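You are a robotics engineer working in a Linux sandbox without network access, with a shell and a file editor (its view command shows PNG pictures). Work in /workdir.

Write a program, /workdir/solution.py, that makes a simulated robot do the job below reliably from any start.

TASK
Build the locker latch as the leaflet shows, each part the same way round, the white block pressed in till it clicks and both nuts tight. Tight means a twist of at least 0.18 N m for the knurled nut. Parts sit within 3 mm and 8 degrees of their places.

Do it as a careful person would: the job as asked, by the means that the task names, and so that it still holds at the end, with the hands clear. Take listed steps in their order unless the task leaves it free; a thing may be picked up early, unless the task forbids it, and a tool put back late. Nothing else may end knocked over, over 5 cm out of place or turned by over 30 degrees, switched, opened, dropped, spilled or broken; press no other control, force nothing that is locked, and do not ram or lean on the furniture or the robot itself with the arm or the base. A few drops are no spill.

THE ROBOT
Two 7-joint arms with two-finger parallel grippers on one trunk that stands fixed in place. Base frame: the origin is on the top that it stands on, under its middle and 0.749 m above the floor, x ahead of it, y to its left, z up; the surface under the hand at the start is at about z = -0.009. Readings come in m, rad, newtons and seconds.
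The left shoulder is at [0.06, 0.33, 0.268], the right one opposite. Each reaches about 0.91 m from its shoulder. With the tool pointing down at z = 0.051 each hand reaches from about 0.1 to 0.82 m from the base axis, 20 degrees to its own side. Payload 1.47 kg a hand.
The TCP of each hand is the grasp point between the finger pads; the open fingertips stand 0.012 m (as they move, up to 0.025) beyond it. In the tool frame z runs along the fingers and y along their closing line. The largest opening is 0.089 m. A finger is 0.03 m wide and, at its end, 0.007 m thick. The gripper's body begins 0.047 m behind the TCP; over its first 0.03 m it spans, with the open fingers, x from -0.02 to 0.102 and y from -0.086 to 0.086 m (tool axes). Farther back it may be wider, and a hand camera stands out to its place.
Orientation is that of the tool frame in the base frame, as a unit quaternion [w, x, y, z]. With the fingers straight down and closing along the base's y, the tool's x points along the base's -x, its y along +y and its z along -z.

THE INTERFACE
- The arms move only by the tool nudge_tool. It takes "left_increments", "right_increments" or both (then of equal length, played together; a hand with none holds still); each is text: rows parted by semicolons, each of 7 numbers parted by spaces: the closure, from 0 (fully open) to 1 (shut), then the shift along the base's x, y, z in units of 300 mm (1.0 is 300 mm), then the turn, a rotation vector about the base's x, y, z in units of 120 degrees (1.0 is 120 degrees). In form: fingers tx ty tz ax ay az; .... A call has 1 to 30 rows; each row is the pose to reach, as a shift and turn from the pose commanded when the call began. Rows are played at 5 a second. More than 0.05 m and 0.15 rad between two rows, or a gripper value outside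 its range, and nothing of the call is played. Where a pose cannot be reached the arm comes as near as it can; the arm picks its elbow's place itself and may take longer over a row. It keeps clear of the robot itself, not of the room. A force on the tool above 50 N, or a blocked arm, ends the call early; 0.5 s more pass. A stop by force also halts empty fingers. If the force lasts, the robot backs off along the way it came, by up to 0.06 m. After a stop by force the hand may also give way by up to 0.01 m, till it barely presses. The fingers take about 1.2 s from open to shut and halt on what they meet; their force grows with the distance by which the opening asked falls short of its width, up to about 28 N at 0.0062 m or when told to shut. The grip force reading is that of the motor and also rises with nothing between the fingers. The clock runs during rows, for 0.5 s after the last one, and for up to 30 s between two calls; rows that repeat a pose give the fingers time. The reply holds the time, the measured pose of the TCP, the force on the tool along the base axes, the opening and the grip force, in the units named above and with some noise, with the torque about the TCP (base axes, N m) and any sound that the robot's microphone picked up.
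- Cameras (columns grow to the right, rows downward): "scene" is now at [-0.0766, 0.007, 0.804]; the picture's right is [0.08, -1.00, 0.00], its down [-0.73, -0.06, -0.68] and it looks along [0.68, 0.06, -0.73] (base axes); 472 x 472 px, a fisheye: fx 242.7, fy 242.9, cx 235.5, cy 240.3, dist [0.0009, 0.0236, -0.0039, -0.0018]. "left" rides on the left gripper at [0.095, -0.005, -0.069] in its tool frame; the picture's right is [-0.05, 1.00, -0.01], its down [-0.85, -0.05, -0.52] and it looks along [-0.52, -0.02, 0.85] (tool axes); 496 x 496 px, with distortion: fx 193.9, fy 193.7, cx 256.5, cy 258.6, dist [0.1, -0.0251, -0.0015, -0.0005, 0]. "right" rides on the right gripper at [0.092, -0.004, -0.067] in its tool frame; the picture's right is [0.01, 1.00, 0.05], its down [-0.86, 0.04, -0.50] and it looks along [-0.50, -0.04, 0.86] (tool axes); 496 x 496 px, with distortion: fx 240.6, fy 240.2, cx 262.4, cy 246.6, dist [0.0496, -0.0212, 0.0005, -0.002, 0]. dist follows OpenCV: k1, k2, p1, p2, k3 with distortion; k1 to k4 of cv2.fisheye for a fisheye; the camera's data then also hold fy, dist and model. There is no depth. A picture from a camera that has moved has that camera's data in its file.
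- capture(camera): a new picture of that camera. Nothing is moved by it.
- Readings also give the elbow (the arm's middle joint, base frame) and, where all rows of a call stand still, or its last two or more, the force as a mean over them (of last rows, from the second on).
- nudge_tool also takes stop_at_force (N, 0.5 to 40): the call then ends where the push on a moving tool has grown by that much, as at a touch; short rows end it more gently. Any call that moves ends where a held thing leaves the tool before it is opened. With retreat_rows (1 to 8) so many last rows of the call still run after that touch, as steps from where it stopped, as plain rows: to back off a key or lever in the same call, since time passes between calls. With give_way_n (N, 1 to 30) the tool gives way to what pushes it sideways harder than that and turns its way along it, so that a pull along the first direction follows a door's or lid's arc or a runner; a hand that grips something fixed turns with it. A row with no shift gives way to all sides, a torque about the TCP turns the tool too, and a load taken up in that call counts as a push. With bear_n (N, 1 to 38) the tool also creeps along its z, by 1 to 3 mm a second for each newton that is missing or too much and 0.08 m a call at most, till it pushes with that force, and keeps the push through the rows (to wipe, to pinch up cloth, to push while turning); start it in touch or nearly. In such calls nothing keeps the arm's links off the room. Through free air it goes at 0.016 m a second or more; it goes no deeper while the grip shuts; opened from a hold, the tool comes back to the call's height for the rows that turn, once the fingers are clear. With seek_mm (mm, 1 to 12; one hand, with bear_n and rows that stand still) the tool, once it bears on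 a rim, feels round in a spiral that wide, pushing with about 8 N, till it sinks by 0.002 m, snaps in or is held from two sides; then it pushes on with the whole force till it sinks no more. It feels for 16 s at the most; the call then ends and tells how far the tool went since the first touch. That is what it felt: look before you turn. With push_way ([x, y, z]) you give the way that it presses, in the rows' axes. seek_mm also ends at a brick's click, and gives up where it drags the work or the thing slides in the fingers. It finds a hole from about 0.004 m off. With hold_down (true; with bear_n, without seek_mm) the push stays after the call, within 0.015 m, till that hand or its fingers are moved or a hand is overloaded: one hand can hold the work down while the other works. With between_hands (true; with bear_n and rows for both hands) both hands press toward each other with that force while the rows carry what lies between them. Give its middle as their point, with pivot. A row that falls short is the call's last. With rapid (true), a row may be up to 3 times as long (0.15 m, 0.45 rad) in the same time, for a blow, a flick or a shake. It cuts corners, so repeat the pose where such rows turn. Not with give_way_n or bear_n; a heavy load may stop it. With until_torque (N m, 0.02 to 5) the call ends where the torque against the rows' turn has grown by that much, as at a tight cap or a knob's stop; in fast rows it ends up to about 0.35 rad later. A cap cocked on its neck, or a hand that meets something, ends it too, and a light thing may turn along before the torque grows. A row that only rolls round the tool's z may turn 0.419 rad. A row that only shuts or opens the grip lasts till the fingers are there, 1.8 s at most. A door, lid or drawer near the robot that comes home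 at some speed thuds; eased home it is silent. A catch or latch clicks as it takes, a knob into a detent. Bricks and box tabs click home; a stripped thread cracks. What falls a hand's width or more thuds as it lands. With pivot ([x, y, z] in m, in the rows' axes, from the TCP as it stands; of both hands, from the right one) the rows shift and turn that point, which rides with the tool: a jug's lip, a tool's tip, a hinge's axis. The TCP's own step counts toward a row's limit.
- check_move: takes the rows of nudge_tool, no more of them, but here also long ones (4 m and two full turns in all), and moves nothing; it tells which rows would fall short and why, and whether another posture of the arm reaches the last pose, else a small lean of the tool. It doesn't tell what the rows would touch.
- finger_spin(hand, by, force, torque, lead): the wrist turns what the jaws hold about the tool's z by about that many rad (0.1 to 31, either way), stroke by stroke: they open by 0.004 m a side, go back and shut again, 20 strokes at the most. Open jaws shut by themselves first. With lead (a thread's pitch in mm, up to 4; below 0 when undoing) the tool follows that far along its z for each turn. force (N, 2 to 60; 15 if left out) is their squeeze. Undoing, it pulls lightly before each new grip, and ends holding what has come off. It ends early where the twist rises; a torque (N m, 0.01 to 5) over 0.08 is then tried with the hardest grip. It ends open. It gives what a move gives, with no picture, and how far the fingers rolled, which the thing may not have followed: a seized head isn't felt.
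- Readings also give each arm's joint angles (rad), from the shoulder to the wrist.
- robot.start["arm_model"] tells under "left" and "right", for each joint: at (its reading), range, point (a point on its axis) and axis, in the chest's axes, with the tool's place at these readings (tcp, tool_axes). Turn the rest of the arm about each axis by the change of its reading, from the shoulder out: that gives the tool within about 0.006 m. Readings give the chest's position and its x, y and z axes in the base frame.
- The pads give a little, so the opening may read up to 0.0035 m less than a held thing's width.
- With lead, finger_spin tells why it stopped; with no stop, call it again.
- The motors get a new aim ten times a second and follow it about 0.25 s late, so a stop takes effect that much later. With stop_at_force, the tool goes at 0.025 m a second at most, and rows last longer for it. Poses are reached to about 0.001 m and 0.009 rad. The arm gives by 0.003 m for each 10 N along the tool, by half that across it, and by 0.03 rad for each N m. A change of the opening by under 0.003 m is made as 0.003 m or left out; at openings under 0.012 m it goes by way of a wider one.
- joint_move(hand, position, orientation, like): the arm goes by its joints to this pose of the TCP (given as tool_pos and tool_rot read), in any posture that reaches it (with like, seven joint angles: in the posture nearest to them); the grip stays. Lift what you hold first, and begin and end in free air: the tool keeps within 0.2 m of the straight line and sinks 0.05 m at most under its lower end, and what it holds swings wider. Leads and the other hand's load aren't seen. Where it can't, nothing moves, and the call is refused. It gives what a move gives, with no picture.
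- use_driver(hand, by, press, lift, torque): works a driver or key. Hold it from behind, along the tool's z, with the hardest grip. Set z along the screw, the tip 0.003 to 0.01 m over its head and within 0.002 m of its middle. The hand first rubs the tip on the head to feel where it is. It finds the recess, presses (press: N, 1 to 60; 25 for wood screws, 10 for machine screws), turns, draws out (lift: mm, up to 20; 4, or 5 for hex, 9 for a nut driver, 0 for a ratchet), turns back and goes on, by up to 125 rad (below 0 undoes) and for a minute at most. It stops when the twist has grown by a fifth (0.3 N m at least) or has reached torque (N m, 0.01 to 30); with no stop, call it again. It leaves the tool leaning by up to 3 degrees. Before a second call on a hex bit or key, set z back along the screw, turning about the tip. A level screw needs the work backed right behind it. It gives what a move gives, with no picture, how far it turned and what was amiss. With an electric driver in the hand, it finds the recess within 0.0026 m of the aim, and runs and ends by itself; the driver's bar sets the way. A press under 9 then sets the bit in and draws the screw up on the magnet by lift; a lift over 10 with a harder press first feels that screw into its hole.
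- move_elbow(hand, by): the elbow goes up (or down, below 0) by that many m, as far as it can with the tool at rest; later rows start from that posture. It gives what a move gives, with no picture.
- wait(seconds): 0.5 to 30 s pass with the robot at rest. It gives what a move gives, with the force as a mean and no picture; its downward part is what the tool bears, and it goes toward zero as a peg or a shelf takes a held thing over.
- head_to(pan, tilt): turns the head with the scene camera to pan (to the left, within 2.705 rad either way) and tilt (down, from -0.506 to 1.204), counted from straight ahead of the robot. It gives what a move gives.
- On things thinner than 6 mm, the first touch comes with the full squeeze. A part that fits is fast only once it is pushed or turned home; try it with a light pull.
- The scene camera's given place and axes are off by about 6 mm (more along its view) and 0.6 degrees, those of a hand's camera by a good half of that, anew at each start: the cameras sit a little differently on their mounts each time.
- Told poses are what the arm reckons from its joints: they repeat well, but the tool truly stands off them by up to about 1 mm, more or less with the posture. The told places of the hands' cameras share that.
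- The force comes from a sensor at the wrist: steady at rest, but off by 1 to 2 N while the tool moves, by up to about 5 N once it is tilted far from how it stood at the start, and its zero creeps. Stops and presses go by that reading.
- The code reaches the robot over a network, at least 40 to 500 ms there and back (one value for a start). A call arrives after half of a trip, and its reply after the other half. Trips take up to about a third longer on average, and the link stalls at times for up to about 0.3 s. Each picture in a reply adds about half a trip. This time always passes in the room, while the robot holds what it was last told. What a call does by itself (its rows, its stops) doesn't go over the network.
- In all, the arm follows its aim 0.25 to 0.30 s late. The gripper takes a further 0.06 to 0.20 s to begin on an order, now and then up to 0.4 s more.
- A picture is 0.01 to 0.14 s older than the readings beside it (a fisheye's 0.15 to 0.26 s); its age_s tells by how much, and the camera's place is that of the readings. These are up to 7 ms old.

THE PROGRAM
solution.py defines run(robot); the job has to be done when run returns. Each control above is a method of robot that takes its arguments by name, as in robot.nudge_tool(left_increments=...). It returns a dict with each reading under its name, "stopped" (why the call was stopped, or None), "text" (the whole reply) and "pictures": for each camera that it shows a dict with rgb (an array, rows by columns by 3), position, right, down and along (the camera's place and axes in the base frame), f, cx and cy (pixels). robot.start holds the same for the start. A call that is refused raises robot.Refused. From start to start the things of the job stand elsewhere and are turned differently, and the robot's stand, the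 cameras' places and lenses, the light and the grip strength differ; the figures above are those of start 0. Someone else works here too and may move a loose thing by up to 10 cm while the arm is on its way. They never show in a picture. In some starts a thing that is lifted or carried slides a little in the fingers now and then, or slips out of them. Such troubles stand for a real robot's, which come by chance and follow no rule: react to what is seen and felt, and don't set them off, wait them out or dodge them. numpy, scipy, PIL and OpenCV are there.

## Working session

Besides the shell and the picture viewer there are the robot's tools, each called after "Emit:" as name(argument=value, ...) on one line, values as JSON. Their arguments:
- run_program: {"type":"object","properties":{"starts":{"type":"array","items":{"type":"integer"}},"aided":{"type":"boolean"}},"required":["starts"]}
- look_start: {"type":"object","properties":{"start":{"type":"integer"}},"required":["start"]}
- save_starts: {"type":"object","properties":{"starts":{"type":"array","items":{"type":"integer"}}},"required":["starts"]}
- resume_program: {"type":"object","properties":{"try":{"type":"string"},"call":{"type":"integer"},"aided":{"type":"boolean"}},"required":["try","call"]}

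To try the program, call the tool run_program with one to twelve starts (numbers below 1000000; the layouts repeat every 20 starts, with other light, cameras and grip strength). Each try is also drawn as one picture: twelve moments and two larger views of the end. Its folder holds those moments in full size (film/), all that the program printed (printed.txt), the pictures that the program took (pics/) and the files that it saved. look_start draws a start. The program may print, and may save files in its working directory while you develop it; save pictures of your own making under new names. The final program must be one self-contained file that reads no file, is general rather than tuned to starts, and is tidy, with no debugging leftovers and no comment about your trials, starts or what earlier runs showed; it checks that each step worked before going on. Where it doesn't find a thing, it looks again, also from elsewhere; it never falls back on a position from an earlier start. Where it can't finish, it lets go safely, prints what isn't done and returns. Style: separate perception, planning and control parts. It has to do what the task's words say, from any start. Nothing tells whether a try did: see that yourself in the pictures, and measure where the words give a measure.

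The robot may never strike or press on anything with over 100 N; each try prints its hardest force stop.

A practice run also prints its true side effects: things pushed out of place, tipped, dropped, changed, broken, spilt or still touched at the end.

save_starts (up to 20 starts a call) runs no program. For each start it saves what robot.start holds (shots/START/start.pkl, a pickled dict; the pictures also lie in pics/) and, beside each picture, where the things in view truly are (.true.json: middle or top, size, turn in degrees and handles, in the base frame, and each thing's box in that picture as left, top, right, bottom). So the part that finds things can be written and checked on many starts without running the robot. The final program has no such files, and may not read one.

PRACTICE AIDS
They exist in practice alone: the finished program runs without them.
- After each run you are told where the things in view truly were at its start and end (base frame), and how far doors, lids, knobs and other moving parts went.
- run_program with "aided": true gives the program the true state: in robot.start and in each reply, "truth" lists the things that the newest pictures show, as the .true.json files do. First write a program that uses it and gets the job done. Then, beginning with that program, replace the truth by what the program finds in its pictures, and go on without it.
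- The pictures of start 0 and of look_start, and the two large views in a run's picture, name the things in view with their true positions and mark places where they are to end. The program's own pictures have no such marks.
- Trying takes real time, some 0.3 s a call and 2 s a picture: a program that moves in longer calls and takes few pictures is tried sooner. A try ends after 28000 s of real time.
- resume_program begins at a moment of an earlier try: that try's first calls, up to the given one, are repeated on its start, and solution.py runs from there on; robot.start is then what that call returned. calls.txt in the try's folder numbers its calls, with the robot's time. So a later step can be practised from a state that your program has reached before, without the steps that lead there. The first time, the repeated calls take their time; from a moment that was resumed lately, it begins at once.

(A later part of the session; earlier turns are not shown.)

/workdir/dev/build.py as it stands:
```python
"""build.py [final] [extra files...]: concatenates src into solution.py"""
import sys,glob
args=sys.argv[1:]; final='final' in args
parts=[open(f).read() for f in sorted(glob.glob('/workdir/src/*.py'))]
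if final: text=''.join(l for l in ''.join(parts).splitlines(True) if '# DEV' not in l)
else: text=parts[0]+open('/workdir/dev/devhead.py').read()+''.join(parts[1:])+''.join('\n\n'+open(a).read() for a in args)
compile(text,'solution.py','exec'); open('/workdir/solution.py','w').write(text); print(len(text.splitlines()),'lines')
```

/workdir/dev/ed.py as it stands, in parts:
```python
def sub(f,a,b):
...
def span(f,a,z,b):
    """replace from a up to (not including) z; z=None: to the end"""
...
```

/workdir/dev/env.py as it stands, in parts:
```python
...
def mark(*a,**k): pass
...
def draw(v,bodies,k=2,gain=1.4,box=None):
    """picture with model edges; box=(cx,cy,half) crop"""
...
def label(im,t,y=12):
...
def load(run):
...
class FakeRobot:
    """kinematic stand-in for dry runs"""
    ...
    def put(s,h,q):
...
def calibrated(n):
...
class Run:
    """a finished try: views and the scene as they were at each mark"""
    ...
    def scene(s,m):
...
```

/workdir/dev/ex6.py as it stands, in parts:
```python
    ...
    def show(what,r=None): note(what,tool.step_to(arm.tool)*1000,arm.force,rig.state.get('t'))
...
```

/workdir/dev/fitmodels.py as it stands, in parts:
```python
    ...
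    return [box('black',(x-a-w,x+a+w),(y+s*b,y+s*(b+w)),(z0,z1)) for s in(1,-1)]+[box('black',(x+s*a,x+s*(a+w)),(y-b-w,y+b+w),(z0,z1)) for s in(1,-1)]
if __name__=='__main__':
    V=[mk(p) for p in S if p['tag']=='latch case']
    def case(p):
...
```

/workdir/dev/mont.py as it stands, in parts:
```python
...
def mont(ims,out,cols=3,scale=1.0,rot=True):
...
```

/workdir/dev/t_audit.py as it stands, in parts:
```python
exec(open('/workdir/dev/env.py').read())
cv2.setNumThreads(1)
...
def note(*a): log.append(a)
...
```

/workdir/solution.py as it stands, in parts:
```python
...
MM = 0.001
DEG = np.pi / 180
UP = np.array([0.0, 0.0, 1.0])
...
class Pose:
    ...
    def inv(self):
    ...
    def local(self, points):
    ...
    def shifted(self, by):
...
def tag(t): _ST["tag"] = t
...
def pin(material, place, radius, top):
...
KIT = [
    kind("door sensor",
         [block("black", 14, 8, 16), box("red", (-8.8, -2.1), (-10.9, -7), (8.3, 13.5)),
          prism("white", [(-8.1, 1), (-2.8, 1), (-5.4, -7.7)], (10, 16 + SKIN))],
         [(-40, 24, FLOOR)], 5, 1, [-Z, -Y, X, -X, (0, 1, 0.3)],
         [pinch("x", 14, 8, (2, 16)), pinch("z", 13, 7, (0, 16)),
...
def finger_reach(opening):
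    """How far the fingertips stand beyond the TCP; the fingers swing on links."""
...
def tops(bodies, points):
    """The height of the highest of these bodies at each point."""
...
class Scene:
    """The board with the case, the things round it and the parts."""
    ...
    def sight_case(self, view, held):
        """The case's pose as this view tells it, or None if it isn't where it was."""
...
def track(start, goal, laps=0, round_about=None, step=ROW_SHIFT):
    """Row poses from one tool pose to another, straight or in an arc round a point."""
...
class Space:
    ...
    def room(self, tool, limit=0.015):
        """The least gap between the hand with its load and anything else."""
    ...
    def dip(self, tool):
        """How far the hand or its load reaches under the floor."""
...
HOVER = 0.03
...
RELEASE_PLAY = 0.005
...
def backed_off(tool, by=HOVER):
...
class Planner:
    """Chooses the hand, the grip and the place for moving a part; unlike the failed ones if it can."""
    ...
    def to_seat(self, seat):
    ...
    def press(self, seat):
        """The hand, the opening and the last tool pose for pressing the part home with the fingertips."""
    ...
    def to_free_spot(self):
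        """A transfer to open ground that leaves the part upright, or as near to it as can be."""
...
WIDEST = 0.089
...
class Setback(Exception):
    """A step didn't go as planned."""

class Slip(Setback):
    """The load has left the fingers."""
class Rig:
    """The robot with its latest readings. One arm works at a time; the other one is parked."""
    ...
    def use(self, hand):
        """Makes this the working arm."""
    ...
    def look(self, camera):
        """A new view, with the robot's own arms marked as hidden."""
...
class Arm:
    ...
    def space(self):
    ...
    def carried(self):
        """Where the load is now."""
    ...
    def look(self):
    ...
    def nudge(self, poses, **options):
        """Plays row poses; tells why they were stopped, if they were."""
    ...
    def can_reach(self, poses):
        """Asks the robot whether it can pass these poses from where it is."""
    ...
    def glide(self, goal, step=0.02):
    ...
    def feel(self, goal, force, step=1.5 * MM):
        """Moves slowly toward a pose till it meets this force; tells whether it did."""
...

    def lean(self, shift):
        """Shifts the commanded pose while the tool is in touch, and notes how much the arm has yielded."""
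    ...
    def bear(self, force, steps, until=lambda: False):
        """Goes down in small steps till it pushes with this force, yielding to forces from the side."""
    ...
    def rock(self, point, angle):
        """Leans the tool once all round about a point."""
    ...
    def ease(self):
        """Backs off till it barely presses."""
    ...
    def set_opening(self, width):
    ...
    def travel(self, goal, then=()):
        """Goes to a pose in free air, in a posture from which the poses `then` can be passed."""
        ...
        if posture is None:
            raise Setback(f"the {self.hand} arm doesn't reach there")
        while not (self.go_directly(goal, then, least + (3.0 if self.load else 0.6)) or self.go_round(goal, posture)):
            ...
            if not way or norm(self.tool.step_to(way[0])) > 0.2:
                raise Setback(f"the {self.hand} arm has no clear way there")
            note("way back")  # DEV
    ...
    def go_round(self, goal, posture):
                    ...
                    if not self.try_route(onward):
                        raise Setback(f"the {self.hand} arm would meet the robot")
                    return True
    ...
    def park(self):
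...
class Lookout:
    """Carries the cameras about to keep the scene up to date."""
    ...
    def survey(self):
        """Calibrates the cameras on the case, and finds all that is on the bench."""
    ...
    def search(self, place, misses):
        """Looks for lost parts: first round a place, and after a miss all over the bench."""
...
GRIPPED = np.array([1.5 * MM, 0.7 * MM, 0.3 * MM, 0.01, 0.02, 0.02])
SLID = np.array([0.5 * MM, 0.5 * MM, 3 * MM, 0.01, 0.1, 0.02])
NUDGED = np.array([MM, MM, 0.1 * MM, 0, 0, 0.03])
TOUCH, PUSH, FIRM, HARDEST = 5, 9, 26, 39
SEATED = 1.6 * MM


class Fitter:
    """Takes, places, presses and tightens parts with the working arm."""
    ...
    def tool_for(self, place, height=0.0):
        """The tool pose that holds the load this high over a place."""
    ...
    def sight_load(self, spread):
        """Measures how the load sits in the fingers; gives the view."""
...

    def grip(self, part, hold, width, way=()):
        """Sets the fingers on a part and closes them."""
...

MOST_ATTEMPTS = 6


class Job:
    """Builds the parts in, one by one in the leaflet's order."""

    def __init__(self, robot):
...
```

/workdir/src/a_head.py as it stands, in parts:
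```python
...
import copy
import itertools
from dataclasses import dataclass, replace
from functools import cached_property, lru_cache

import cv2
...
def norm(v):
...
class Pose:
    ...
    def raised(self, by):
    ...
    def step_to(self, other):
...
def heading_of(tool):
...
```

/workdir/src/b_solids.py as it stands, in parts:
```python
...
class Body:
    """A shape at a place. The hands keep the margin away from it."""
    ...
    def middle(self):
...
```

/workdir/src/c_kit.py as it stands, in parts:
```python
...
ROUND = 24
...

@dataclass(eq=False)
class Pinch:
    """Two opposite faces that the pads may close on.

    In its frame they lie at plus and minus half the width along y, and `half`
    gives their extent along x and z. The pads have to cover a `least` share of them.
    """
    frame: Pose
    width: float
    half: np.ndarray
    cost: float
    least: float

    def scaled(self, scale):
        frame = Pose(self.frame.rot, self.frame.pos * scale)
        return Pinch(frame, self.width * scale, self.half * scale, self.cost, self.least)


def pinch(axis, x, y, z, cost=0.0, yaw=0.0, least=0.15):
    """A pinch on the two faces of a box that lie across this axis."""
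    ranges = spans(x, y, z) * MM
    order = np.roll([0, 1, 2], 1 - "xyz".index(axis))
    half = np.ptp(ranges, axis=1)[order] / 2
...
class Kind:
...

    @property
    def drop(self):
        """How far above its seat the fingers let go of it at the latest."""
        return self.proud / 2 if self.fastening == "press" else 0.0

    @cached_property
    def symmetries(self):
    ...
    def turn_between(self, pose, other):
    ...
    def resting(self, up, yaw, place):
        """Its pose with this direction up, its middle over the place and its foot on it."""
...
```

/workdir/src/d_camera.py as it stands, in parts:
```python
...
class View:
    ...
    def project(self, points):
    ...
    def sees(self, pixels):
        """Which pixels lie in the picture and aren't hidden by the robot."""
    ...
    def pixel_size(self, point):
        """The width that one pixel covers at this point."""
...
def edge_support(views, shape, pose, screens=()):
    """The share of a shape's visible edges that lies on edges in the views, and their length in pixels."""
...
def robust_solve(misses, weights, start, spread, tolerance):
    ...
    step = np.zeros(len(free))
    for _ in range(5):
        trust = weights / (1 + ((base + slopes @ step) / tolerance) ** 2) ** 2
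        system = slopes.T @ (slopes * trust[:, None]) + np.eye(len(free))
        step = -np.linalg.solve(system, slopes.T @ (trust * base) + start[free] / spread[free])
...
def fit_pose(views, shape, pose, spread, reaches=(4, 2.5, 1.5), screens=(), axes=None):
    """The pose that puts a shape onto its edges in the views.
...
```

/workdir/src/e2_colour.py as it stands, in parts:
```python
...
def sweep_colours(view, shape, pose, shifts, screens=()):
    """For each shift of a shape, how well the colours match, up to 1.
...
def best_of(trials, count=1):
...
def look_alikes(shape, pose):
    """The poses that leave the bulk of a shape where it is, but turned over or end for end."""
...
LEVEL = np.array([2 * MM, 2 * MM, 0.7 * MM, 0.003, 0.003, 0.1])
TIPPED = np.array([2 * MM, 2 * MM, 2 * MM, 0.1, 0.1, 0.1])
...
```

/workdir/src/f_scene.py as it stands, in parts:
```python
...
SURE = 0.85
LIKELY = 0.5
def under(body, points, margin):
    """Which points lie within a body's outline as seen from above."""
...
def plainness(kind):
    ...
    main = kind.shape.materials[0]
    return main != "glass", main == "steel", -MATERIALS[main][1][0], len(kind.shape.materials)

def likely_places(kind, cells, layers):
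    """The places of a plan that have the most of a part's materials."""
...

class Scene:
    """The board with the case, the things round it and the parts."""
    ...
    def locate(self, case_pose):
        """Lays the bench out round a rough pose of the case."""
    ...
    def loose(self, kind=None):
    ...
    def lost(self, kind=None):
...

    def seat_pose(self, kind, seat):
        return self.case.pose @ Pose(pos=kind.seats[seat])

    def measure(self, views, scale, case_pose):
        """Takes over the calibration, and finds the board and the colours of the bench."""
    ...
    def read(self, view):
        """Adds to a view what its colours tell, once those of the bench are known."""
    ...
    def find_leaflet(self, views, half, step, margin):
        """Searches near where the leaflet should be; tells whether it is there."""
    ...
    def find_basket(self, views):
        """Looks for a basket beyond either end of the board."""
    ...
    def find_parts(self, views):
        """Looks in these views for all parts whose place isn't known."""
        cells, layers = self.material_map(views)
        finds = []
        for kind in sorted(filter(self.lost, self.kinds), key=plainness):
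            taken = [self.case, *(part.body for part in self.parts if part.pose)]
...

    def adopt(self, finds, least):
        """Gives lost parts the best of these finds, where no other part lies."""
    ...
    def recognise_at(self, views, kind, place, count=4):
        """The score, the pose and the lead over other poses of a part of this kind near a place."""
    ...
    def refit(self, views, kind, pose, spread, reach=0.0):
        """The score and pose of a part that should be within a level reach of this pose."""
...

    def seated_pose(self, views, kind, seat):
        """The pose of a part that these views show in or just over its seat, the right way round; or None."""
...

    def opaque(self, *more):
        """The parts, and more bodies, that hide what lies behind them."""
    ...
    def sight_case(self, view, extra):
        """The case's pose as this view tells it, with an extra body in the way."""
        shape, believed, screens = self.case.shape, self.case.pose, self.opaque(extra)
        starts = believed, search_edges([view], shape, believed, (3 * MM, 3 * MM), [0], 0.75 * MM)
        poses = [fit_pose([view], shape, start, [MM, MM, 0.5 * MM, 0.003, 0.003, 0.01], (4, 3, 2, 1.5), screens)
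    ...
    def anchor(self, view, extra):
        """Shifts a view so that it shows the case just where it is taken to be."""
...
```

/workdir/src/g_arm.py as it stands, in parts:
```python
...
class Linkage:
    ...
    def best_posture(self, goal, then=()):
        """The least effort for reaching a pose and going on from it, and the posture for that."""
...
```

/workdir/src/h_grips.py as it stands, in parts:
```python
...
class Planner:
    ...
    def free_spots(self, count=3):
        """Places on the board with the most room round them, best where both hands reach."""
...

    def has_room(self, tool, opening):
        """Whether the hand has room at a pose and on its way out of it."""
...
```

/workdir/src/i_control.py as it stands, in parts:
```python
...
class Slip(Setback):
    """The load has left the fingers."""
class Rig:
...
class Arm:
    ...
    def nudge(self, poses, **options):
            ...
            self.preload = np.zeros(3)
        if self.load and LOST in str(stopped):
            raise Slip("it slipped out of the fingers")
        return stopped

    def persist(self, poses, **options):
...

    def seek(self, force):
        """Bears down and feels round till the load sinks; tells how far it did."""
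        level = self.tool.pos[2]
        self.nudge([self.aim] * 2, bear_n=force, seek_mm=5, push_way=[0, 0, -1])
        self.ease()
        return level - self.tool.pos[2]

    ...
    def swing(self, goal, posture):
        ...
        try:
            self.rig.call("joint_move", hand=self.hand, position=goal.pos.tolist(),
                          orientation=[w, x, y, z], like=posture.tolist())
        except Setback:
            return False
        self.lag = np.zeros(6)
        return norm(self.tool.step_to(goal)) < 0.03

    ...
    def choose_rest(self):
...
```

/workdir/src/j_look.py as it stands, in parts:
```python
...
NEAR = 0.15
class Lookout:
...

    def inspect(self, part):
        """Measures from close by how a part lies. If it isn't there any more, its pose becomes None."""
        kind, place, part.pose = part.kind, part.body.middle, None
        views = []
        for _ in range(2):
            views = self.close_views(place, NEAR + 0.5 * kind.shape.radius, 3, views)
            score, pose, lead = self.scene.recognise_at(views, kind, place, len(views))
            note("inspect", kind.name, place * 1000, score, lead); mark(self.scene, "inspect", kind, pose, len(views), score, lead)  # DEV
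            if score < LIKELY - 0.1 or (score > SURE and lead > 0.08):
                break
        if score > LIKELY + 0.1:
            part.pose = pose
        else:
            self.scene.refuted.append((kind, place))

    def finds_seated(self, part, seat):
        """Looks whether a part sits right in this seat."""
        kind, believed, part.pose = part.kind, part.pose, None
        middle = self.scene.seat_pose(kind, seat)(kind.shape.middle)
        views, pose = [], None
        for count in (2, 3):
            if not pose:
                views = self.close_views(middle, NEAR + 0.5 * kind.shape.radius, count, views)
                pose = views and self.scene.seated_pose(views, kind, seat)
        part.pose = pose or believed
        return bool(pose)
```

```bash
cd /workdir && cp -r src /tmp/src_bak_$(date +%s) && cat > /tmp/e.py <<'EOF'
exec(open('/workdir/dev/ed.py').read())
sub('a_','import itertools\n','import itertools\nfrom collections import Counter\nfrom contextlib import suppress\n')
# ---- scene
span('f_','@dataclass(eq=False)\nclass Part:','class Scene:','''@dataclass(eq=False)
class Part:
    """One part of the kit. Its pose is None while it is held or lost; its seat, while it is loose."""
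    kind: Kind
    pose: Pose = None
    seat: int = None
    fastened: bool = False
    last_seen: np.ndarray = None

    @property
    def body(self):
        return Body(self.kind.shape, self.pose)

    @property
    def done(self):
        return self.seat is not None and (self.fastened or not self.kind.fastening)

    def lose(self):
        self.last_seen, self.pose, self.seat, self.fastened = self.body.middle, None, None, False


''')
sub('f_','''    def seat_pose(self, kind, seat):
''','''    def in_seat(self, kind, seat):
        return next((part for part in self.parts if part.kind is kind and part.seat == seat), None)

    def seat_pose(self, kind, seat):
''')
span('f_','        finds = []\n        for kind in sorted(','    def adopt(','''        finds, in_case = [], under(self.case, cells, 6 * MM)
        for kind in sorted(filter(self.lost, self.kinds), key=plainness):
            taken = np.any([in_case, *(under(part.body, cells, 6 * MM) for part in self.parts if part.pose)], axis=0)
            for weights, doubt in ((np.where(taken, 0.1, 1), 0), (in_case, 0.15)):
                for place in likely_places(kind, cells, layers * weights):
                    refuted = any(other is kind and norm((place - spot)[:2]) < 8 * MM for other, spot in self.refuted)
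                    if self.lost(kind) and not refuted:
                        score, pose, _ = self.recognise_at(views, kind, place)
                        note("   ", kind.name, place * 1000, score, _) if score > 0.45 else None  # DEV
                        finds.append((score - doubt, kind, pose))
                        self.adopt(finds[-1:], SURE)
        self.adopt(finds, LIKELY)

''')
span('f_','    def seated_pose(','    def opaque(','''    def seated_height(self, views, kind, seat):
        """How far over its seat these views show a part, the right way round; None if they show none."""
        place = self.seat_pose(kind, seat)
        [(score, pose)] = best_of(self.refit(views, kind, place.raised(height), TIPPED)
                                  for height in np.arange(0, kind.proud + MM, 3 * MM))
        rivals = [self.refit(views, kind, other, LEVEL)[0] for other in look_alikes(kind.shape, pose)
                  if kind.turn_between(pose, other) > 1]
        shift, spin = pose(kind.shape.middle) - place(kind.shape.middle), place.step_to(pose)[3:]
        height = float(np.clip(shift[2], 0, kind.proud))
        note("check", kind.name, score, max(rivals + [0]), edge_support(views, kind.shape, pose)[0], np.r_[shift, spin] * 1000); mark(self, "check", kind, pose, len(views), score)  # DEV
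        straight = norm(spin[:2]) < 8 * DEG if kind.turns == ROUND else norm(spin) < 6 * DEG
        shown = score > LIKELY or edge_support(views, kind.shape, pose)[0] > 0.65
        right_way = score > max(rivals, default=0) - 0.05
        return height if shown and straight and right_way and norm(shift - UP * height) < 2.2 * MM else None

    def presence(self, views, part):
        """How plainly these views show a part where it is taken to be; None if they don't show that place."""
        shape = part.kind.shape
        screens = [body for body in self.opaque(self.case) if body.pose is not part.pose]
        if edge_support(views, shape, part.pose, screens)[1] < 40:
            return None
        pose = fit_pose(views, shape, part.pose, [MM, MM, 0.5 * MM, 0, 0, 0.05], screens=screens)
        colours = np.mean([sweep_colours(view, shape, pose, np.zeros((1, 3)), screens) for view in views])
        return edge_support(views, shape, pose, screens)[0] + colours

''')
# ---- lookout
span('j_','    def inspect(',None,'''    def inspect(self, part):
        """Measures from close by how a part lies. If it isn't there any more, it is lost."""
        part.lose()
        kind, place, views = part.kind, part.last_seen, []
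        for _ in range(2):
            views = self.close_views(place, NEAR + 0.5 * kind.shape.radius, 3, views)
            score, pose, lead = self.scene.recognise_at(views, kind, place, len(views))
            note("inspect", kind.name, place * 1000, score, lead); mark(self.scene, "inspect", kind, pose, len(views), score, lead)  # DEV
            if score < LIKELY - 0.1 or (score > SURE and lead > 0.08):
                break
        if score > LIKELY + 0.1:
            part.pose = pose
        else:
            self.scene.refuted.append((kind, place))

    def case_views(self, body, count, seen=()):
        """Like close_views, of a body in the case, with each view anchored on the case."""
        views = self.close_views(body.middle, NEAR + 0.5 * body.shape.radius, count, seen)
        for view in views[len(seen):]:
            self.scene.anchor(view, body)
        return views

    def seated_height(self, part, seat):
        """Looks how far over this seat a part sits; None if it doesn't sit right there."""
        kind, believed, part.pose = part.kind, part.pose, None
        body, views, height = Body(kind.shape, self.scene.seat_pose(kind, seat)), [], None
        for count in (2, 3):
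            if height is None:
                views = self.case_views(body, count, views)
                height = self.scene.seated_height(views, kind, seat) if views else None
        part.pose = believed if height is None else body.pose.raised(height)
        self.review(views, part)
        return height

    def review(self, views, but=None, thorough=False):
        """Makes sure that the parts that lie unfastened in their seats are still there, unless the cover is on.

        A thorough review also goes to see those that the views don't show.
        """
        parts = [part for part in self.scene.parts if part.done and not part.fastened and part is not but]
        if any(part.kind.is_cover for part in parts + [but] * bool(but)):
            return
        for part in parts:
            presence = self.scene.presence(views, part)
            if thorough if presence is None else presence < 0.3:
                note("doubt", part.kind.name, presence)  # DEV
                presence = self.scene.presence(self.case_views(part.body, 3), part)
                note("   then", presence)  # DEV
                if presence is not None and presence < 0.15:
                    part.lose()
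''')
sub('c_','''    @property
    def drop(self):''','''    @property
    def is_cover(self):
        return "glass" in self.shape.materials

    @property
    def drop(self):''')
sub('f_','''    return main != "glass", main == "steel"''','''    return not kind.is_cover, main == "steel"''')
# ---- arm
sub('i_','''        if self.load and LOST in str(stopped):
            raise Slip("it slipped out of the fingers")
        return stopped
''','''        self.mind_load(stopped)
        return stopped

    def mind_load(self, stopped):
        if self.load and (LOST in str(stopped) or self.opening < 1.5 * MM):
            raise Slip("it slipped out of the fingers")
''')
sub('i_','''            self.rig.call("joint_move", hand=self.hand, position=goal.pos.tolist(),
                          orientation=[w, x, y, z], like=posture.tolist())
        except Setback:
            return False
        self.lag = np.zeros(6)
''','''            reply = self.rig.call("joint_move", hand=self.hand, position=goal.pos.tolist(),
                                  orientation=[w, x, y, z], like=posture.tolist())
        except Setback:
            return False
        self.lag = np.zeros(6)
        self.mind_load(reply["stopped"])
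''')
EOF
python3 /tmp/e.py; cat dev/ed.py; grep -h -B3 "slipped" runs/0[12]*/log.txt | grep -E "left the tool" | cut -c1-330 | head -8
```

```text
def sub(f,a,b):
    f='/workdir/src/'+[x for x in __import__('os').listdir('/workdir/src') if x.startswith(f)][0]
    s=open(f).read(); assert s.count(a)==1,(f,s.count(a),a); open(f,'w').write(s.replace(a,b))
def span(f,a,z,b):
    """replace from a up to (not including) z; z=None: to the end"""
    f='/workdir/src/'+[x for x in __import__('os').listdir('/workdir/src') if x.startswith(f)][0]
    s=open(f).read(); assert s.count(a)==1,(f,s.count(a),a); i=s.index(a); j=len(s) if z is None else s.index(z,i+1); open(f,'w').write(s[:i]+b+s[j:])
[516 c324 s73 r609]    > nudge_tool {} {'stopped': 'stopped in row 5 (right hand): the held thing left the tool; the commanded pose is now the measured one', 'stopped in row 5 (right hand)': 'the held thing left the tool; the commanded pose is now the measured one'}
[1052 c678 s138 r1528]    > nudge_tool {'stop_at_force': 18} {'stopped': 'stopped in row 7 (left hand): the held thing left the tool; the commanded pose is now the measured one', 'stopped in row 7 (left hand)': 'the held thing left the tool; the commanded pose is now the measured one'}
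[856 c556 s10 r1014]    > nudge_tool {} {'stopped': 'stopped in row 2 (left hand): the held thing left the tool; the commanded pose is now the measured one', 'stopped in row 2 (left hand)': 'the held thing left the tool; the commanded pose is now the measured one'}
[906 c594 s12 r1176]    > nudge_tool {} {'stopped': 'stopped in row 3 (left hand): the held thing left the tool; the commanded pose is now the measured one', 'stopped in row 3 (left hand)': 'the held thing left the tool; the commanded pose is now the measured one'}
[397 c219 s50 r437]    > nudge_tool {} {'stopped': 'stopped in row 9 (right hand): the held thing left the tool; the commanded pose is now the measured one', 'stopped in row 9 (right hand)': 'the held thing left the tool; the commanded pose is now the measured one'}
[1050 c495 s99 r1341]    > nudge_tool {'stop_at_force': 18} {'stopped': 'stopped in row 8 (left hand): the held thing left the tool; the commanded pose is now the measured one', 'stopped in row 8 (left hand)': 'the held thing left the tool; the commanded pose is now the measured one'}
[1610 c1183 s213 r2722]    > nudge_tool {'stop_at_force': 18} {'stopped': 'stopped in row 7 (left hand): the held thing left the tool; the commanded pose is now the measured one', 'stops so far': '1, the hardest at 50 N', 'stopped in row 7 (left hand)': 'the held thing left the tool; the commanded pose is now the measured one'}
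[433 c257 s63 r502]    > nudge_tool {} {'stopped': 'stopped in row 6 (left hand): the held thing left the tool; the commanded pose is now the measured one', 'stopped in row 6 (left hand)': 'the held thing left the tool; the commanded pose is now the measured one'}
```

```bash
cd /workdir && cat > /tmp/e.py <<'EOF'
exec(open('/workdir/dev/ed.py').read())
span('j_','        self.review(views, part)\n',None,'''        if kind.lies_inside:
            self.review(views)
        return height

    def review(self, views, thorough=False):
        """Makes sure that the parts that are built in are still there; those that aren't are lost.

        A thorough review also goes to see the parts that the views don't show.
        """
        for part in self.scene.parts:
            if part.done and part.kind.fastening != "snap":
                presence = self.scene.presence(views, part, 0 if thorough else 1)
                if presence < 0.3 and self.scene.presence(self.case_views(part.body, 3), part, 1) < 0.15:
                    note("GONE", part.kind.name)  # DEV
                    part.lose()
''')
span('f_','    def presence(','        pose = fit_pose(views, shape, part.pose','''    def presence(self, views, part, if_hidden):
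        """How plainly these views show a part where it is taken to be."""
        shape = part.kind.shape
        screens = [body for body in self.opaque(self.case) if body.pose is not part.pose]
        if edge_support(views, shape, part.pose, screens)[1] < 40:
            return if_hidden
''')
sub('f_','''        return edge_support(views, shape, pose, screens)[0] + colours
''','''        note("   presence", part.kind.name, edge_support(views, shape, pose, screens)[0] + colours) if edge_support(views, shape, pose, screens)[0] + colours < 0.5 else None  # DEV
        return edge_support(views, shape, pose, screens)[0] + colours
''')
sub('c_','''    @property
    def drop(self):''','''    @property
    def lies_inside(self):
        return not self.is_cover and self.fastening != "thread"

    @property
    def drop(self):''')
# ---- skills
span('k_','    def grip(self',None,'''    def reach_for(self, transfer):
        """Brings the open fingers over a part; tells whether they can go on to it from there."""
        arm, tool = self.rig.use(transfer.hand), transfer.pick @ transfer.hold
        arm.set_opening(transfer.opening)
        with suppress(NoWay):
            arm.travel(backed_off(tool), [tool, *transfer.way])
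            return arm.can_reach(track(arm.tool, tool, step=0.01))
        return False

    def grip(self, part, transfer):
        """Sets the fingers on the part under them and closes them."""
        arm, kind, hold, self.width = self.arm, part.kind, transfer.hold, transfer.width
        tag("hover")  # DEV
        view, part.pose = arm.look(), None
        score, pose = self.scene.refit([view], kind, transfer.pick, NUDGED, 3 * MM)
        note("   hover", score, transfer.pick.step_to(pose) * 1000); mark(self.scene, "hover", kind, pose, 1, score)  # DEV
        part.pose, tool = pose, pose @ hold
        if score < LIKELY - 0.1:
            raise Setback("it isn't where it was")
        if not arm.feel(backed_off(tool, 4 * MM), TOUCH, 3 * MM):
            arm.feel(tool, TOUCH)
        note("   at grip", tool.step_to(arm.tool) * 1000, arm.force)  # DEV
        if norm(arm.tool.pos - tool.pos) > 3 * MM:
            raise Setback("the fingers met something")
        arm.set_opening(0)
        note("   closed", arm.opening * 1000, self.width * 1000, arm.force)  # DEV
        if not -4 * MM < arm.opening - self.width < 2 * MM:
            raise Setback("the fingers didn't close on it as they should")
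        arm.load = Body(kind.shape, hold.inv().shifted(arm.tool.local(tool.pos) * [1, 0, 1]))

    def lift(self, part):
        """Lifts the part between the fingers."""
        arm = self.arm
        part.lose()
        tag("gripped")  # DEV
        self.sight_load(GRIPPED)
        if arm.feel(backed_off(arm.tool), 2 * PUSH, 5 * MM):
            raise Setback("it doesn't come free")

    def let_go(self):
        """Opens the fingers a little, draws them back and opens them wide."""
        arm = self.arm
        arm.load = None
        arm.ease()
        if arm.closure == 1:
            arm.set_opening(max(self.width, arm.opening) + RELEASE_PLAY)
        hover = backed_off(arm.tool) if arm.space.dip(arm.tool) > 0 else arm.tool
        clear = hover.raised(np.clip(arm.space.dip(hover), 0, 2 * HOVER))
        arm.play(track(arm.tool, hover, step=8 * MM) + track(hover, clear, step=0.02))
        if replace(arm.space, opening=WIDEST).room(arm.tool) > 0:
            arm.set_opening(WIDEST)

    def carry_over(self, place):
        self.arm.travel(self.tool_for(place, HOVER), [self.tool_for(place)])

    def set_down(self, part):
        """Lowers the load straight onto whatever lies under it."""
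        arm = self.arm
        corners = Body(arm.load.shape, arm.carried).corners
        ground = arm.tool.raised((tops([self.scene.table, self.scene.board], corners) - corners[:, 2]).max())
        if arm.tool.pos[2] < ground.pos[2] + 6 * MM or not arm.feel(ground.raised(6 * MM), TOUCH, 4 * MM):
            arm.feel(ground.raised(-6 * MM), TOUCH - 1, MM)
        note("   set down", ground.step_to(arm.tool) * 1000, arm.force)  # DEV
        part.pose = arm.carried

    def insert(self, part, place):
        """Lowers the load into its pocket or onto its pin."""
        arm, kind, seat, clicks = self.arm, part.kind, self.scene.case.pose.inv() @ place, self.rig.clicks
        arm.travel(self.tool_for(place, kind.entry + 12 * MM), [self.tool_for(place, kind.drop)])
        for _ in range(3):
            tag("above")  # DEV
            view = self.sight_load(SLID)
            place = self.scene.sight_case(view, Body(arm.load.shape, arm.carried)) @ seat
            if self.lower_into(kind, place):
                part.pose, part.fastened = arm.carried, kind.fastening == "snap" and self.rig.clicks > clicks
                return
            tag("blocked"); arm.look()  # DEV
            arm.ease()
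            arm.glide(self.tool_for(place, kind.entry + 10 * MM), 5 * MM)
        raise Setback("it doesn't go in")

    def lower_into(self, kind, place):
        """Goes straight down to a seat, feeling round for it if need be; tells whether the load found it."""
        arm = self.arm

        def height():
            return arm.carried.pos[2] - place.pos[2]

        stages = (kind.entry + 2 * MM, 2 * MM), (kind.entry - 3 * MM, MM), (2 * MM, 2 * MM), (-2 * MM, MM)
        for goal, step in ((max(goal, kind.drop or goal), step) for goal, step in stages):
            if goal < height() - MM and arm.feel(self.tool_for(place, goal), TOUCH, step):
                break
        note("   lower", place.step_to(arm.carried) * 1000, arm.force)  # DEV
        if height() > (kind.drop or kind.proud) + 1.2 * MM:
            arm.seek(PUSH)
            note("   sought", place.step_to(arm.carried) * 1000, arm.force)  # DEV
        return height() < max(kind.proud + 2.5 * MM, kind.entry - 5 * MM)

    def press_home(self, part, hand, opening, tool):
        """Presses a part home with the fingertips; one that sticks is rocked and pressed again."""
        arm, clicks = self.rig.use(hand), self.rig.clicks

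        def clicked():
            return self.rig.clicks > clicks

        def home():
            return clicked() if part.kind.fastening == "snap" else arm.tool.pos[2] - tool.pos[2] < FLUSH

        arm.set_opening(opening)
        arm.travel(tool.raised(part.kind.proud + 0.012), [tool])
        arm.feel(tool.raised(-4 * MM), TOUCH)
        note("   touch", tool.step_to(arm.tool) * 1000, arm.force)  # DEV
        for _ in range(3):
            arm.bear(FIRM, 30, clicked)
            if not home():
                arm.rock(arm.tool([0, 0, finger_reach(opening)]), 2 * DEG)
            arm.bear(HARDEST, 30, clicked)
            note("   pressed", tool.step_to(arm.tool) * 1000, arm.force, arm.preload * 1000)  # DEV
            part.fastened, enough = clicked(), home()
            arm.ease()
            if enough:
                break
        arm.glide(arm.tool.raised(MM))
        arm.set_opening(opening + 6 * MM)
        arm.glide(tool.raised(part.kind.proud + 0.012), 8 * MM)

    def tighten(self, part, place):
        """Screws the nut between the fingers down to its place and tight."""
        arm = self.arm
        arm.ease()
        for _ in range(6):
            reply = self.rig.call("finger_spin", hand=arm.hand, by=25.0, force=15.0, torque=TWIST, lead=1.0)
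            if reply["stopped"]:
                break
        arm.lag, arm.closure = np.zeros(6), 1 - arm.opening / WIDEST
        down = arm.carried(part.kind.shape.middle)[2] - place(part.kind.shape.middle)[2] < 3 * MM
        note("   spun", (arm.carried(part.kind.shape.middle) - place(part.kind.shape.middle)) * 1000, arm.opening * 1000)  # DEV
        part.fastened = "torque asked for" in str(reply["stopped"]) and down and arm.opening > self.width
''')
sub('k_','''TOUCH, PUSH, FIRM, HARDEST = 5, 9, 26, 39
SEATED = 1.6 * MM
''','''TOUCH, PUSH, FIRM, HARDEST = 5, 10, 26, 39
TWIST = 0.25
FLUSH = 1.3 * MM
''')
sub('i_','''class Slip(Setback):''','''class NoWay(Setback):
    """An arm can't get to a pose."""


class Slip(Setback):''')
sub('i_','raise Setback(f"the {self.hand} arm doesn','raise NoWay(f"the {self.hand} arm doesn')
sub('i_','raise Setback(f"the {self.hand} arm has no','raise NoWay(f"the {self.hand} arm has no')
sub('i_','raise Setback(f"the {self.hand} arm would','raise NoWay(f"the {self.hand} arm would')
span('i_','    def seek(','    def lean(','''    def seek(self, force):
        """Bears down and feels round till the load sinks."""
        self.nudge([self.aim] * 2, bear_n=force, seek_mm=5, push_way=[0, 0, -1])
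        self.ease()

''')
span('l_','MOST_ATTEMPTS = 6',None,'''MOST_ATTEMPTS = 10
# The play of the open fingers round a part: the usual one, and that for tight spots.
PLAYS = 11 * MM, 5 * MM


class Job:
    """Builds the parts in, one by one in the leaflet's order. A step is a kind of part and one of its seats."""

    def __init__(self, robot):
        self.scene = Scene()
        self.rig = Rig(robot, self.scene)
        self.lookout, self.fitter = Lookout(self.rig), Fitter(self.rig)
        self.tried = []

    def undone(self):
        done = [(part.kind, part.seat) for part in self.scene.parts if part.done]
        steps = [(kind, seat) for kind in self.scene.kinds or KIT for seat in range(len(kind.seats))]
        return [step for step in steps if step not in done]

    def planner(self, part, play=PLAYS[0]):
        arms, earlier = self.rig.arms, [transfer for kind, transfer in self.tried if kind is part.kind]
        return Planner(self.scene, part, {arm.hand: arm.space for arm in arms},
                       {arm.hand: arm.tool for arm in arms}, self.rig.arm.hand, earlier, play)

    def plan(self, part, seat):
        """The transfer that brings a part into a seat, or else to open ground, and whether it is the first."""
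        for direct, play in itertools.product((True, False), PLAYS):
            planner = self.planner(part, play)
            if transfer := seat is not None and planner.to_seat(seat) if direct else planner.to_free_spot():
                note("transfer", part.kind.name, "seat" if direct else "free", transfer.hand, transfer.cost, play * 1000, transfer.width * 1000, transfer.hold.pos * 1000, (transfer.pick @ transfer.hold).rot[2], (transfer.place @ transfer.hold).rot[2])  # DEV
                self.tried.append((part.kind, transfer))
                return transfer, direct
        raise Setback("no grip fits")

    def take_hold(self, part, seat):
        """Grips a part by the first plan that the arm can follow; gives that plan."""
        for _ in range(4):
            transfer, direct = self.plan(part, seat)
            if self.fitter.reach_for(transfer):
                self.fitter.grip(part, transfer)
                return transfer, direct
            note("   out of reach")  # DEV
        raise Setback("no hand gets to it")

    def move(self, part, seat=None):
        """Moves a part once: into a seat if that can be done, or else to open ground."""
        transfer, direct = self.take_hold(part, seat)
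        place = transfer.place.raised(-part.kind.drop)
        try:
            self.fitter.lift(part)
            if direct:
                self.fitter.insert(part, place)
            else:
                self.fitter.carry_over(transfer.place)
                self.fitter.set_down(part)
        except Setback as setback:
            if not isinstance(setback, Slip):
                note("put back:", setback)  # DEV
                with suppress(NoWay):
                    self.fitter.carry_over(transfer.pick)
                self.fitter.set_down(part)
            raise
        finally:
            part.last_seen = np.r_[self.rig.arm.carried.pos[:2], self.scene.board.pose.pos[2]]
        if direct and part.kind.fastening == "thread":
            self.fitter.tighten(part, place)

    def check(self, part, seat):
        """Sees whether a part that was last seen near a seat sits in it; gives its height there, or None."""
        kind, height = part.kind, None
        body = Body(kind.shape, self.scene.seat_pose(kind, seat))
        if norm(((part.body.middle if part.pose else part.last_seen) - body.middle)[:2]) < 0.02:
            height = self.lookout.seated_height(part, seat)
        part.seat = seat if height is not None or part.fastened else None
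        if height is not None and kind.fastening == "press":
            part.fastened = height < FLUSH
        return height

    def find(self, kind, seat):
        """A part of this kind that has just been seen from close by, loose or in this seat."""
        place = self.scene.seat_pose(kind, seat).pos
        for misses in range(4):
            for part in self.scene.lost(kind)[:1]:
                self.lookout.search(part.last_seen, misses)
            known = [part for part in self.scene.loose(kind) if part.pose]
            for part in sorted(known, key=lambda part: norm(part.pose.pos - place)):
                if self.check(part, seat) is None:
                    self.lookout.inspect(part)
                if part.pose:
                    return part
        raise Failure(f"no {kind.name} is to be found")

    def stray(self, kind):
        """A loose part of another kind that lies in the case, or None."""
        for part in self.scene.loose():
            if part.kind is not kind and part.pose and under(self.scene.case, part.body.middle, 0):
                self.lookout.inspect(part)
                if part.pose:
                    return part
        return None

    def build_in(self, kind, seat):
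        if stray := self.stray(kind):
            self.move(stray)
            self.fitter.let_go()
        part = self.find(kind, seat)
        if part.seat is None:
            self.move(part, seat)
            self.fitter.let_go()
            self.check(part, seat)

    def fasten(self, part):
        kind, seat = part.kind, part.seat
        if kind.fastening == "thread":
            self.take_hold(part, seat)
            self.fitter.tighten(part, self.scene.seat_pose(kind, seat))
        else:
            self.fitter.press_home(part, *self.planner(part).press(seat))
        self.fitter.let_go()
        if not part.fastened:
            height = self.check(part, seat)
            part.fastened = kind.fastening != "thread" and height is not None and height < min(kind.proud / 2, 2.2 * MM)

    def advance(self, kind, seat):
        """Makes one attempt at a step."""
        if part := self.scene.in_seat(kind, seat):
            self.fasten(part)
            return
        if kind.is_cover and not any(moved is kind for moved, _ in self.tried):
            self.lookout.review(self.lookout.case_views(self.scene.case, 3), thorough=True)
        if self.undone()[0] == (kind, seat):
            self.build_in(kind, seat)

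    def build(self):
        self.lookout.survey()
        attempts = Counter()
        while steps := self.undone():
            attempts[steps[0]] += 1
            if attempts[steps[0]] > MOST_ATTEMPTS:
                raise Failure(f"the {steps[0][0].name} couldn't be built in")
            try:
                self.advance(*steps[0])
            except Setback as setback:
                note("SETBACK", steps[0][0].name, setback)  # DEV
                print(f"Trying the {steps[0][0].name} again: {setback}.")
                with suppress(Setback):
                    self.fitter.let_go()


def run(robot):
    job = Job(robot)
    try:
        job.build()
        print("The latch is built.")
    except (Setback, Failure) as reason:
        print(f"Stopped: {reason}. Not done: {', '.join(kind.name for kind, _ in job.undone())}.")
    except Exception: note(_tb.format_exc()); print("CRASH")  # DEV
    with suppress(Setback):
        job.rig.arm.park()
''')
sub('l_','''

class Job:''','''

class Failure(Exception):
    """The job can't be finished."""


class Job:''')
EOF
python3 /tmp/e.py && python3 dev/build.py && python3 -m pyflakes solution.py 2>&1 | head
```

```text
2661 lines
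python3.13: No module named pyflakes
```

```bash
cd /workdir && cat > /tmp/e.py <<'EOF'
exec(open('/workdir/dev/ed.py').read())
sub('i_','class Slip(Setback):','class Slip(Exception):')
span('k_','    def lift(','    def let_go(','''    def lift(self, part):
        """Lifts the part between the fingers."""
        arm, start = self.arm, self.arm.tool
        part.lose()
        tag("gripped")  # DEV
        self.sight_load(GRIPPED)
        if arm.feel(backed_off(start), 2 * PUSH, 5 * MM):
            arm.glide(start, 5 * MM)
            part.pose = arm.carried
            raise Setback("it doesn't come free")

''')
span('k_','    def carry_over(','        corners = Body(','''    def set_down(self, part, places):
        """Puts the load at the first of these places that the arm gets to, or else straight down."""
        arm = self.arm
        for place in places:
            with suppress(Setback):
                arm.travel(self.tool_for(place, HOVER), [self.tool_for(place)])
                break
''')
sub('f_','''        shape, believed, screens = self.case.shape, self.case.pose, self.opaque(extra)
''','''        shape, believed = self.case.shape, self.case.pose
        screens = [body for body in self.opaque(extra) if body is not self.case]
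''')
span('l_','    def move(','    def check(','''    def move(self, part, seat=None):
        """Moves a part once: into a seat if that can be done, or else to open ground."""
        transfer, direct = self.take_hold(part, seat)
        planner = self.planner(part)
        self.fitter.lift(part)
        try:
            if direct:
                self.fitter.insert(part, transfer.place.raised(-part.kind.drop))
            else:
                self.fitter.set_down(part, [transfer.place, transfer.pick])
        except Slip:
            part.last_seen = np.r_[self.rig.arm.carried.pos[:2], part.last_seen[2]]
            raise
        except Setback:
            self.fitter.set_down(part, [*planner.aside(transfer.place), transfer.pick])
            raise
        if direct and part.kind.fastening == "thread":
            self.fitter.tighten(part, transfer.place)
        self.fitter.let_go()

''')
span('l_','    def find(','    def stray(','''    def find(self, kind, seat):
        """A part of this kind that has just been seen from close by, loose or in this seat."""
        place, misses = self.scene.seat_pose(kind, seat).pos, itertools.count()
        for _ in range(5):
            for part in self.scene.lost(kind)[:1]:
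                self.lookout.search(part.last_seen, next(misses))
            known = [part for part in self.scene.loose(kind) if part.pose]
            for part in sorted(known, key=lambda part: norm(part.pose.pos - place)):
                self.check(part, seat)
                if part.seat is None:
                    self.lookout.inspect(part)
                if part.pose:
                    return part
        raise Failure(f"no {kind.name} is to be found")

''')
span('l_','    def build_in(','    def advance(','''    def build_in(self, kind, seat):
        if stray := self.stray(kind):
            self.move(stray)
        part = self.find(kind, seat)
        if part.seat is None:
            self.move(part, seat)
            self.check(part, seat)

    def fasten(self, part):
        """Presses or screws home a part that stands proud of its seat."""
        kind, seat, part.seat = part.kind, part.seat, None
        if kind.fastening == "thread":
            self.take_hold(part, seat)
            self.fitter.tighten(part, self.scene.seat_pose(kind, seat))
        else:
            self.fitter.press_home(part, *self.planner(part).press(seat))
        self.fitter.let_go()
        height = self.check(part, seat)
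        if height is not None and kind.fastening != "thread":
            part.fastened |= height < min(kind.proud / 2, 2.2 * MM)

''')
sub('l_','''            except Setback as setback:
                note("SETBACK"''','''            except (Setback, Slip) as setback:
                note("SETBACK"''')
sub('l_','''        for _ in range(5):
            for part in self.scene.lost(kind)[:1]:
''','''        for part in self.scene.lost(kind):
            if part.last_seen is not None and self.check(part, seat) is not None:
                return part
        for _ in range(5):
            for part in self.scene.lost(kind)[:1]:
''')
sub('h_','''    def has_room(self''','''    def aside(self, pose):
        """Places on open ground for the part, turned as it is at this pose."""
        body = Body(self.kind.shape, pose)
        return [pose.shifted(spot - np.r_[body.middle[:2], body.corners[:, 2].min()]) for spot in self.free_spots()]

    def has_room(self''')
EOF
python3 /tmp/e.py
cat > dev/x_skip.py <<'EOF'

MOST_ATTEMPTS = 6
def run(robot):
    job = Job(robot); skip = []; undone = job.undone; job.undone = lambda: [s for s in undone() if s not in skip]
    for _ in range(3):
        try: job.build(); break
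        except Exception as r:
            note("FAILURE", job.undone()[0][0].name, r, "" if isinstance(r, Failure) else _tb.format_exc()); print("FAILURE" if isinstance(r, Failure) else "CRASH", r)
            if not job.scene.kinds: break
            with suppress(Exception): job.fitter.let_go()
            skip.append(job.undone()[0]); job.lookout.survey = lambda: None
    print("undone:", [k.name for k, _ in undone()])
    with suppress(Setback): job.rig.arm.park()
EOF
cat > dev/t_plan.py <<'EOF'
"""t_plan.py run:start ... : plans every part of the first marked scene"""
exec(open('/workdir/dev/env.py').read())
cv2.setNumThreads(1)
def note(*a): pass
def tl(t): return '%d/%d/%d'%(heading_of(t)/DEG,np.arcsin(t.rot[2,0])/DEG,np.arcsin(t.rot[2,1])/DEG)
def job_for(d):
    if ':' in d:
        r=Run(d); m=r.M[0]; sc,k,p=r.scene(m); n=int(d.split(':')[1])%20
        if p: sc.lost(k)[0].pose=p
    else:
        n=int(d); f=f'/workdir/dev/sc{n}b.pkl'
        if not os.path.exists(f):
            V,k,C,T=calibrated(n)
            sc=Scene(); sc.locate(C); sc.find_leaflet(V[:1],(.2,.06),6*MM,.03); sc.measure(V,k,C); sc.find_leaflet(V[1:],(.02,.02),4*MM,.006)
            for v in V: sc.read(v)
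            sc.find_basket(V); sc.find_parts(V[1:]); pickle.dump(sc,open(f,'wb'))
        sc=pickle.load(open(f,'rb'))
    R=FakeRobot(n); job=Job(R); job.scene.__dict__.update(sc.__dict__)
    for a in job.rig.arms: a.choose_rest(); R.put(a.hand,a.linkage.best_posture(a.rest)[1])
    job.rig.state.update(R.st); return job,R
def dry(job,R,part,seat):
    sc=job.scene; q=part.kind; line=''; bad=False
    for step in range(3):
        t=time.time()
        try: m,direct=job.plan(part,seat)
        except Setback: return line+' NONE %.0fs'%(time.time()-t),True
        line+=' [%s %s c%.1f w%.0f+%.0f %s>%s %.0fs'%('seat' if direct else 'FREE',m.hand[0],m.cost,m.width*1000,(m.opening-m.width)*1000,tl(m.pick@m.hold),tl(m.place@m.hold),time.time()-t); jm=R.jm
        bad|=not direct or m.cost>2.5 or time.time()-t>8
        try:
            if not job.fitter.reach_for(m): line+=' NOWAY]'; bad=True; continue
            arm=job.rig.arm; arm.glide(m.pick@m.hold); arm.set_opening(m.width); arm.load=Body(q.shape,m.hold.inv()); part.pose=None; arm.glide(backed_off(arm.tool))
            arm.travel(job.fitter.tool_for(m.place,q.entry+.012-q.drop if direct else HOVER),[m.place@m.hold]); arm.glide(m.place@m.hold)
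        except Setback as e: line+=' CARRY '+str(e); bad=True
        line+='%s %.0fs]'%(' swings %d'%(R.jm-jm) if R.jm>jm else '',time.time()-t)
        job.fitter.let_go()
        if direct: break
        up=max(q.rests,key=lambda r:r@m.place.rot[2]); part.pose=q.resting(up,m.place.yaw,np.r_[m.place(q.shape.middle)[:2],sc.board.pose.pos[2]])
    return line,bad
if __name__=='__main__' and 'LIB' not in globals():
  for d in sys.argv[1:]:
    job,R=job_for(d); sc=job.scene
    for q in sc.kinds:
        for seat in range(len(q.seats)):
            part=sc.loose(q)[0]
            if not part.pose: print(d,q.name,'LOST')
            else:
                at=part.body.middle*1000; line,bad=dry(job,R,part,seat)
                if bad: print(d,q.name,at.round()[:2],line,flush=True)
            part.pose,part.seat=sc.seat_pose(q,seat),seat
EOF
export OMP_NUM_THREADS=1 OPENBLAS_NUM_THREADS=1; (timeout 560 python3 dev/t_plan.py 20:4 20:5 20:7 > /tmp/a.txt 2>&1 &  timeout 560 python3 dev/t_plan.py 20:13 20:0 20:3 > /tmp/b.txt 2>&1; wait); cat /tmp/a.txt /tmp/b.txt
```

```text
20:4 terminal block [ 337. -204.]  [FREE l c2.9 w21+11 194/-19/0>209/61/0 1s 1s] [seat l c0.9 w21+11 209/0/0>186/0/0 2s swings 1 2s]
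20:4 door ejector [152. 161.]  [seat r c3.8 w40+11 4/-5/0>-83/-4/0 3s 3s]
20:4 latch pawl [414. 317.]  [seat l c2.5 w17+11 269/0/0>96/0/0 0s 1s]
20:4 knurled nut [ 212. -245.]  [FREE l c0.5 w25+11 0/-5/0>0/-5/0 1s 1s] [seat l c0.4 w25+11 0/0/0>6/0/0 0s 0s]
20:5 terminal block [ 151. -223.]  [FREE l c4.4 w21+11 -70/49/0>60/-39/0 0s swings 2 1s] [seat l c0.9 w21+11 59/0/0>-13/0/0 2s 2s]
20:5 door ejector [191. 365.]  [seat l c6.0 w11+11 15/-15/0>-13/-14/0 1s swings 1 1s]
20:5 spacer [ 140. -344.]  NONE 29s
20:5 knurled nut [ 112. -199.]  NONE 65s
20:7 terminal block [335. 144.]  [FREE r c2.9 w21+11 22/55/0>29/-35/0 1s swings 1 1s] [seat r c0.8 w21+11 29/0/0>3/0/0 2s 2s]
20:7 door ejector [127. 213.]  [seat l c8.5 w11+11 -32/0/0>3/0/0 2s swings 2 4s]
20:7 brass bush [178. 205.]  [seat l c7.3 w11+11 14/10/0>18/10/0 8s swings 1 8s]
20:7 spacer [ 230. -399.]  NONE 50s
20:13 terminal block [ 152. -187.]  [FREE l c2.7 w21+11 238/55/0>240/-35/0 1s 1s] [seat l c0.9 w13+11 -30/0/0>256/0/0 2s 2s]
20:13 latch pawl [353. 459.]  [seat l c3.1 w17+11 219/0/0>76/0/0 2s 2s]
20:13 spacer [114.  10.]  [seat l c3.5 w14+11 0/-14/0>211/-15/0 3s 4s]
20:13 spacer [ 155. -239.]  [seat r c8.3 w14+11 166/15/0>121/15/0 6s swings 1 6s]
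20:0 terminal block [47. 80.]  [FREE r c4.0 w21+11 184/50/0>90/-40/0 2s 2s] [seat r c0.9 w21+11 90/0/0>166/0/0 2s 2s]
20:0 door ejector [212. 346.]  [seat r c4.1 w11+11 -1/-14/0>166/-14/0 2s swings 1 2s]
20:0 brass bush [204. 284.]  [seat r c3.0 w11+11 1/-15/0>61/-15/0 4s 5s]
20:0 latch claw [100.  42.]  [seat r c6.2 w52+11 41/-15/0>166/-14/0 1s swings 1 2s]
20:3 door sensor [522. 169.]  [seat r c5.2 w27+11 -41/58/0>-7/-14/0 0s swings 1 1s]
20:3 terminal block [ 124. -107.]  [FREE l c3.0 w21+11 -51/-24/0>89/65/0 2s swings 1 3s] [seat l c0.9 w13+11 0/0/0>82/0/0 2s 2s]
20:3 brass bush [212. 249.]  [seat r c2.8 w12+11 14/-10/0>7/-9/0 5s 5s]
20:3 spacer [ 319. -383.]  [seat r c2.6 w14+11 30/0/0>37/0/0 7s swings 1 8s]
20:3 spacer [ 162. -200.]  [seat l c3.2 w14+11 14/-10/0>37/-9/0 13s 13s]
20:3 knurled nut [ 202. -344.]  [seat r c6.1 w25+11 0/0/0>67/0/0 1s swings 2 4s]
```

```bash
cd /workdir && cat dev/pic.py dev/mont.py | head -30; cat > /tmp/p.py <<'EOF'
exec(open('/workdir/dev/env.py').read())
ims=[]
for d,pts in (('20:5',[(140,-344),(112,-199)]),('20:7',[(230,-399)]),('20:12',[(131,-266)])):
    r=Run(d); sc,k,p=r.scene(r.M[0]); V=r.views(range(r.M[0]['shots'][0]))
    for pt in pts:
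        P=np.r_[np.array(pt)/1000,0.0]
        c=[v for v in V if v.sees(v.project(P))]; c.sort(key=lambda v:norm(v.pose.pos-P))
        for v in c[:2]:
            px=v.project(P); h=0.09/v.pixel_size(P)
            ims.append(label(draw(v,[x.body for x in sc.parts if x.pose and norm(x.body.middle-P)<.04],330,1.5,(px[0],px[1],h)),f'{d} {pt} s{v.i} {v.cam}'))
mont(ims,'/workdir/v/a.png',4,1,False)
EOF
python3 /tmp/p.py
```

```text
"""pic.py run:start shots x,y,z(mm) half(mm): zoomed shots round a point"""
exec(open('/workdir/dev/env.py').read())
ims=[]; A=sys.argv[1:]; N=int(os.environ.get('N',220))
for d,ss,P,h in zip(A[::4],A[1::4],A[2::4],A[3::4]):
    r=Run(d); r.scene(r.M[-1]); P=np.array(P.split(','),float)*MM
    for v in r.views(list(map(int,ss.split(',')))): ims.append(label(draw(v,[],N,1.5,(*v.project(P[None])[0],float(h)*MM/v.pixel_size(P))),f'{d} s{v.i} {v.tag}'))
mont(ims,'/workdir/v/a.png',min(len(ims),1330//N),1,False)
import sys,pickle,cv2,numpy as np
def mont(ims,out,cols=3,scale=1.0,rot=True):
    ims=[cv2.resize(np.ascontiguousarray(i[::-1,::-1] if rot else i),None,fx=scale,fy=scale,interpolation=cv2.INTER_CUBIC if scale>1 else cv2.INTER_AREA) for i in ims]
    H=max(i.shape[0] for i in ims);W=max(i.shape[1] for i in ims)
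    rows=(len(ims)+cols-1)//cols
    o=np.zeros((rows*H,cols*W,3),np.uint8)
    for k,i in enumerate(ims): o[k//cols*H:k//cols*H+i.shape[0],k%cols*W:k%cols*W+i.shape[1]]=i
    cv2.imwrite(out,o[:,:,::-1])
if __name__=='__main__':
    S=pickle.load(open(sys.argv[1]+'/shots.pkl','rb'))
    idx=eval(sys.argv[2])
    mont([S[i]['rgb'] for i in idx],'/workdir/v/m.png',int(sys.argv[3]),float(sys.argv[4]))
```

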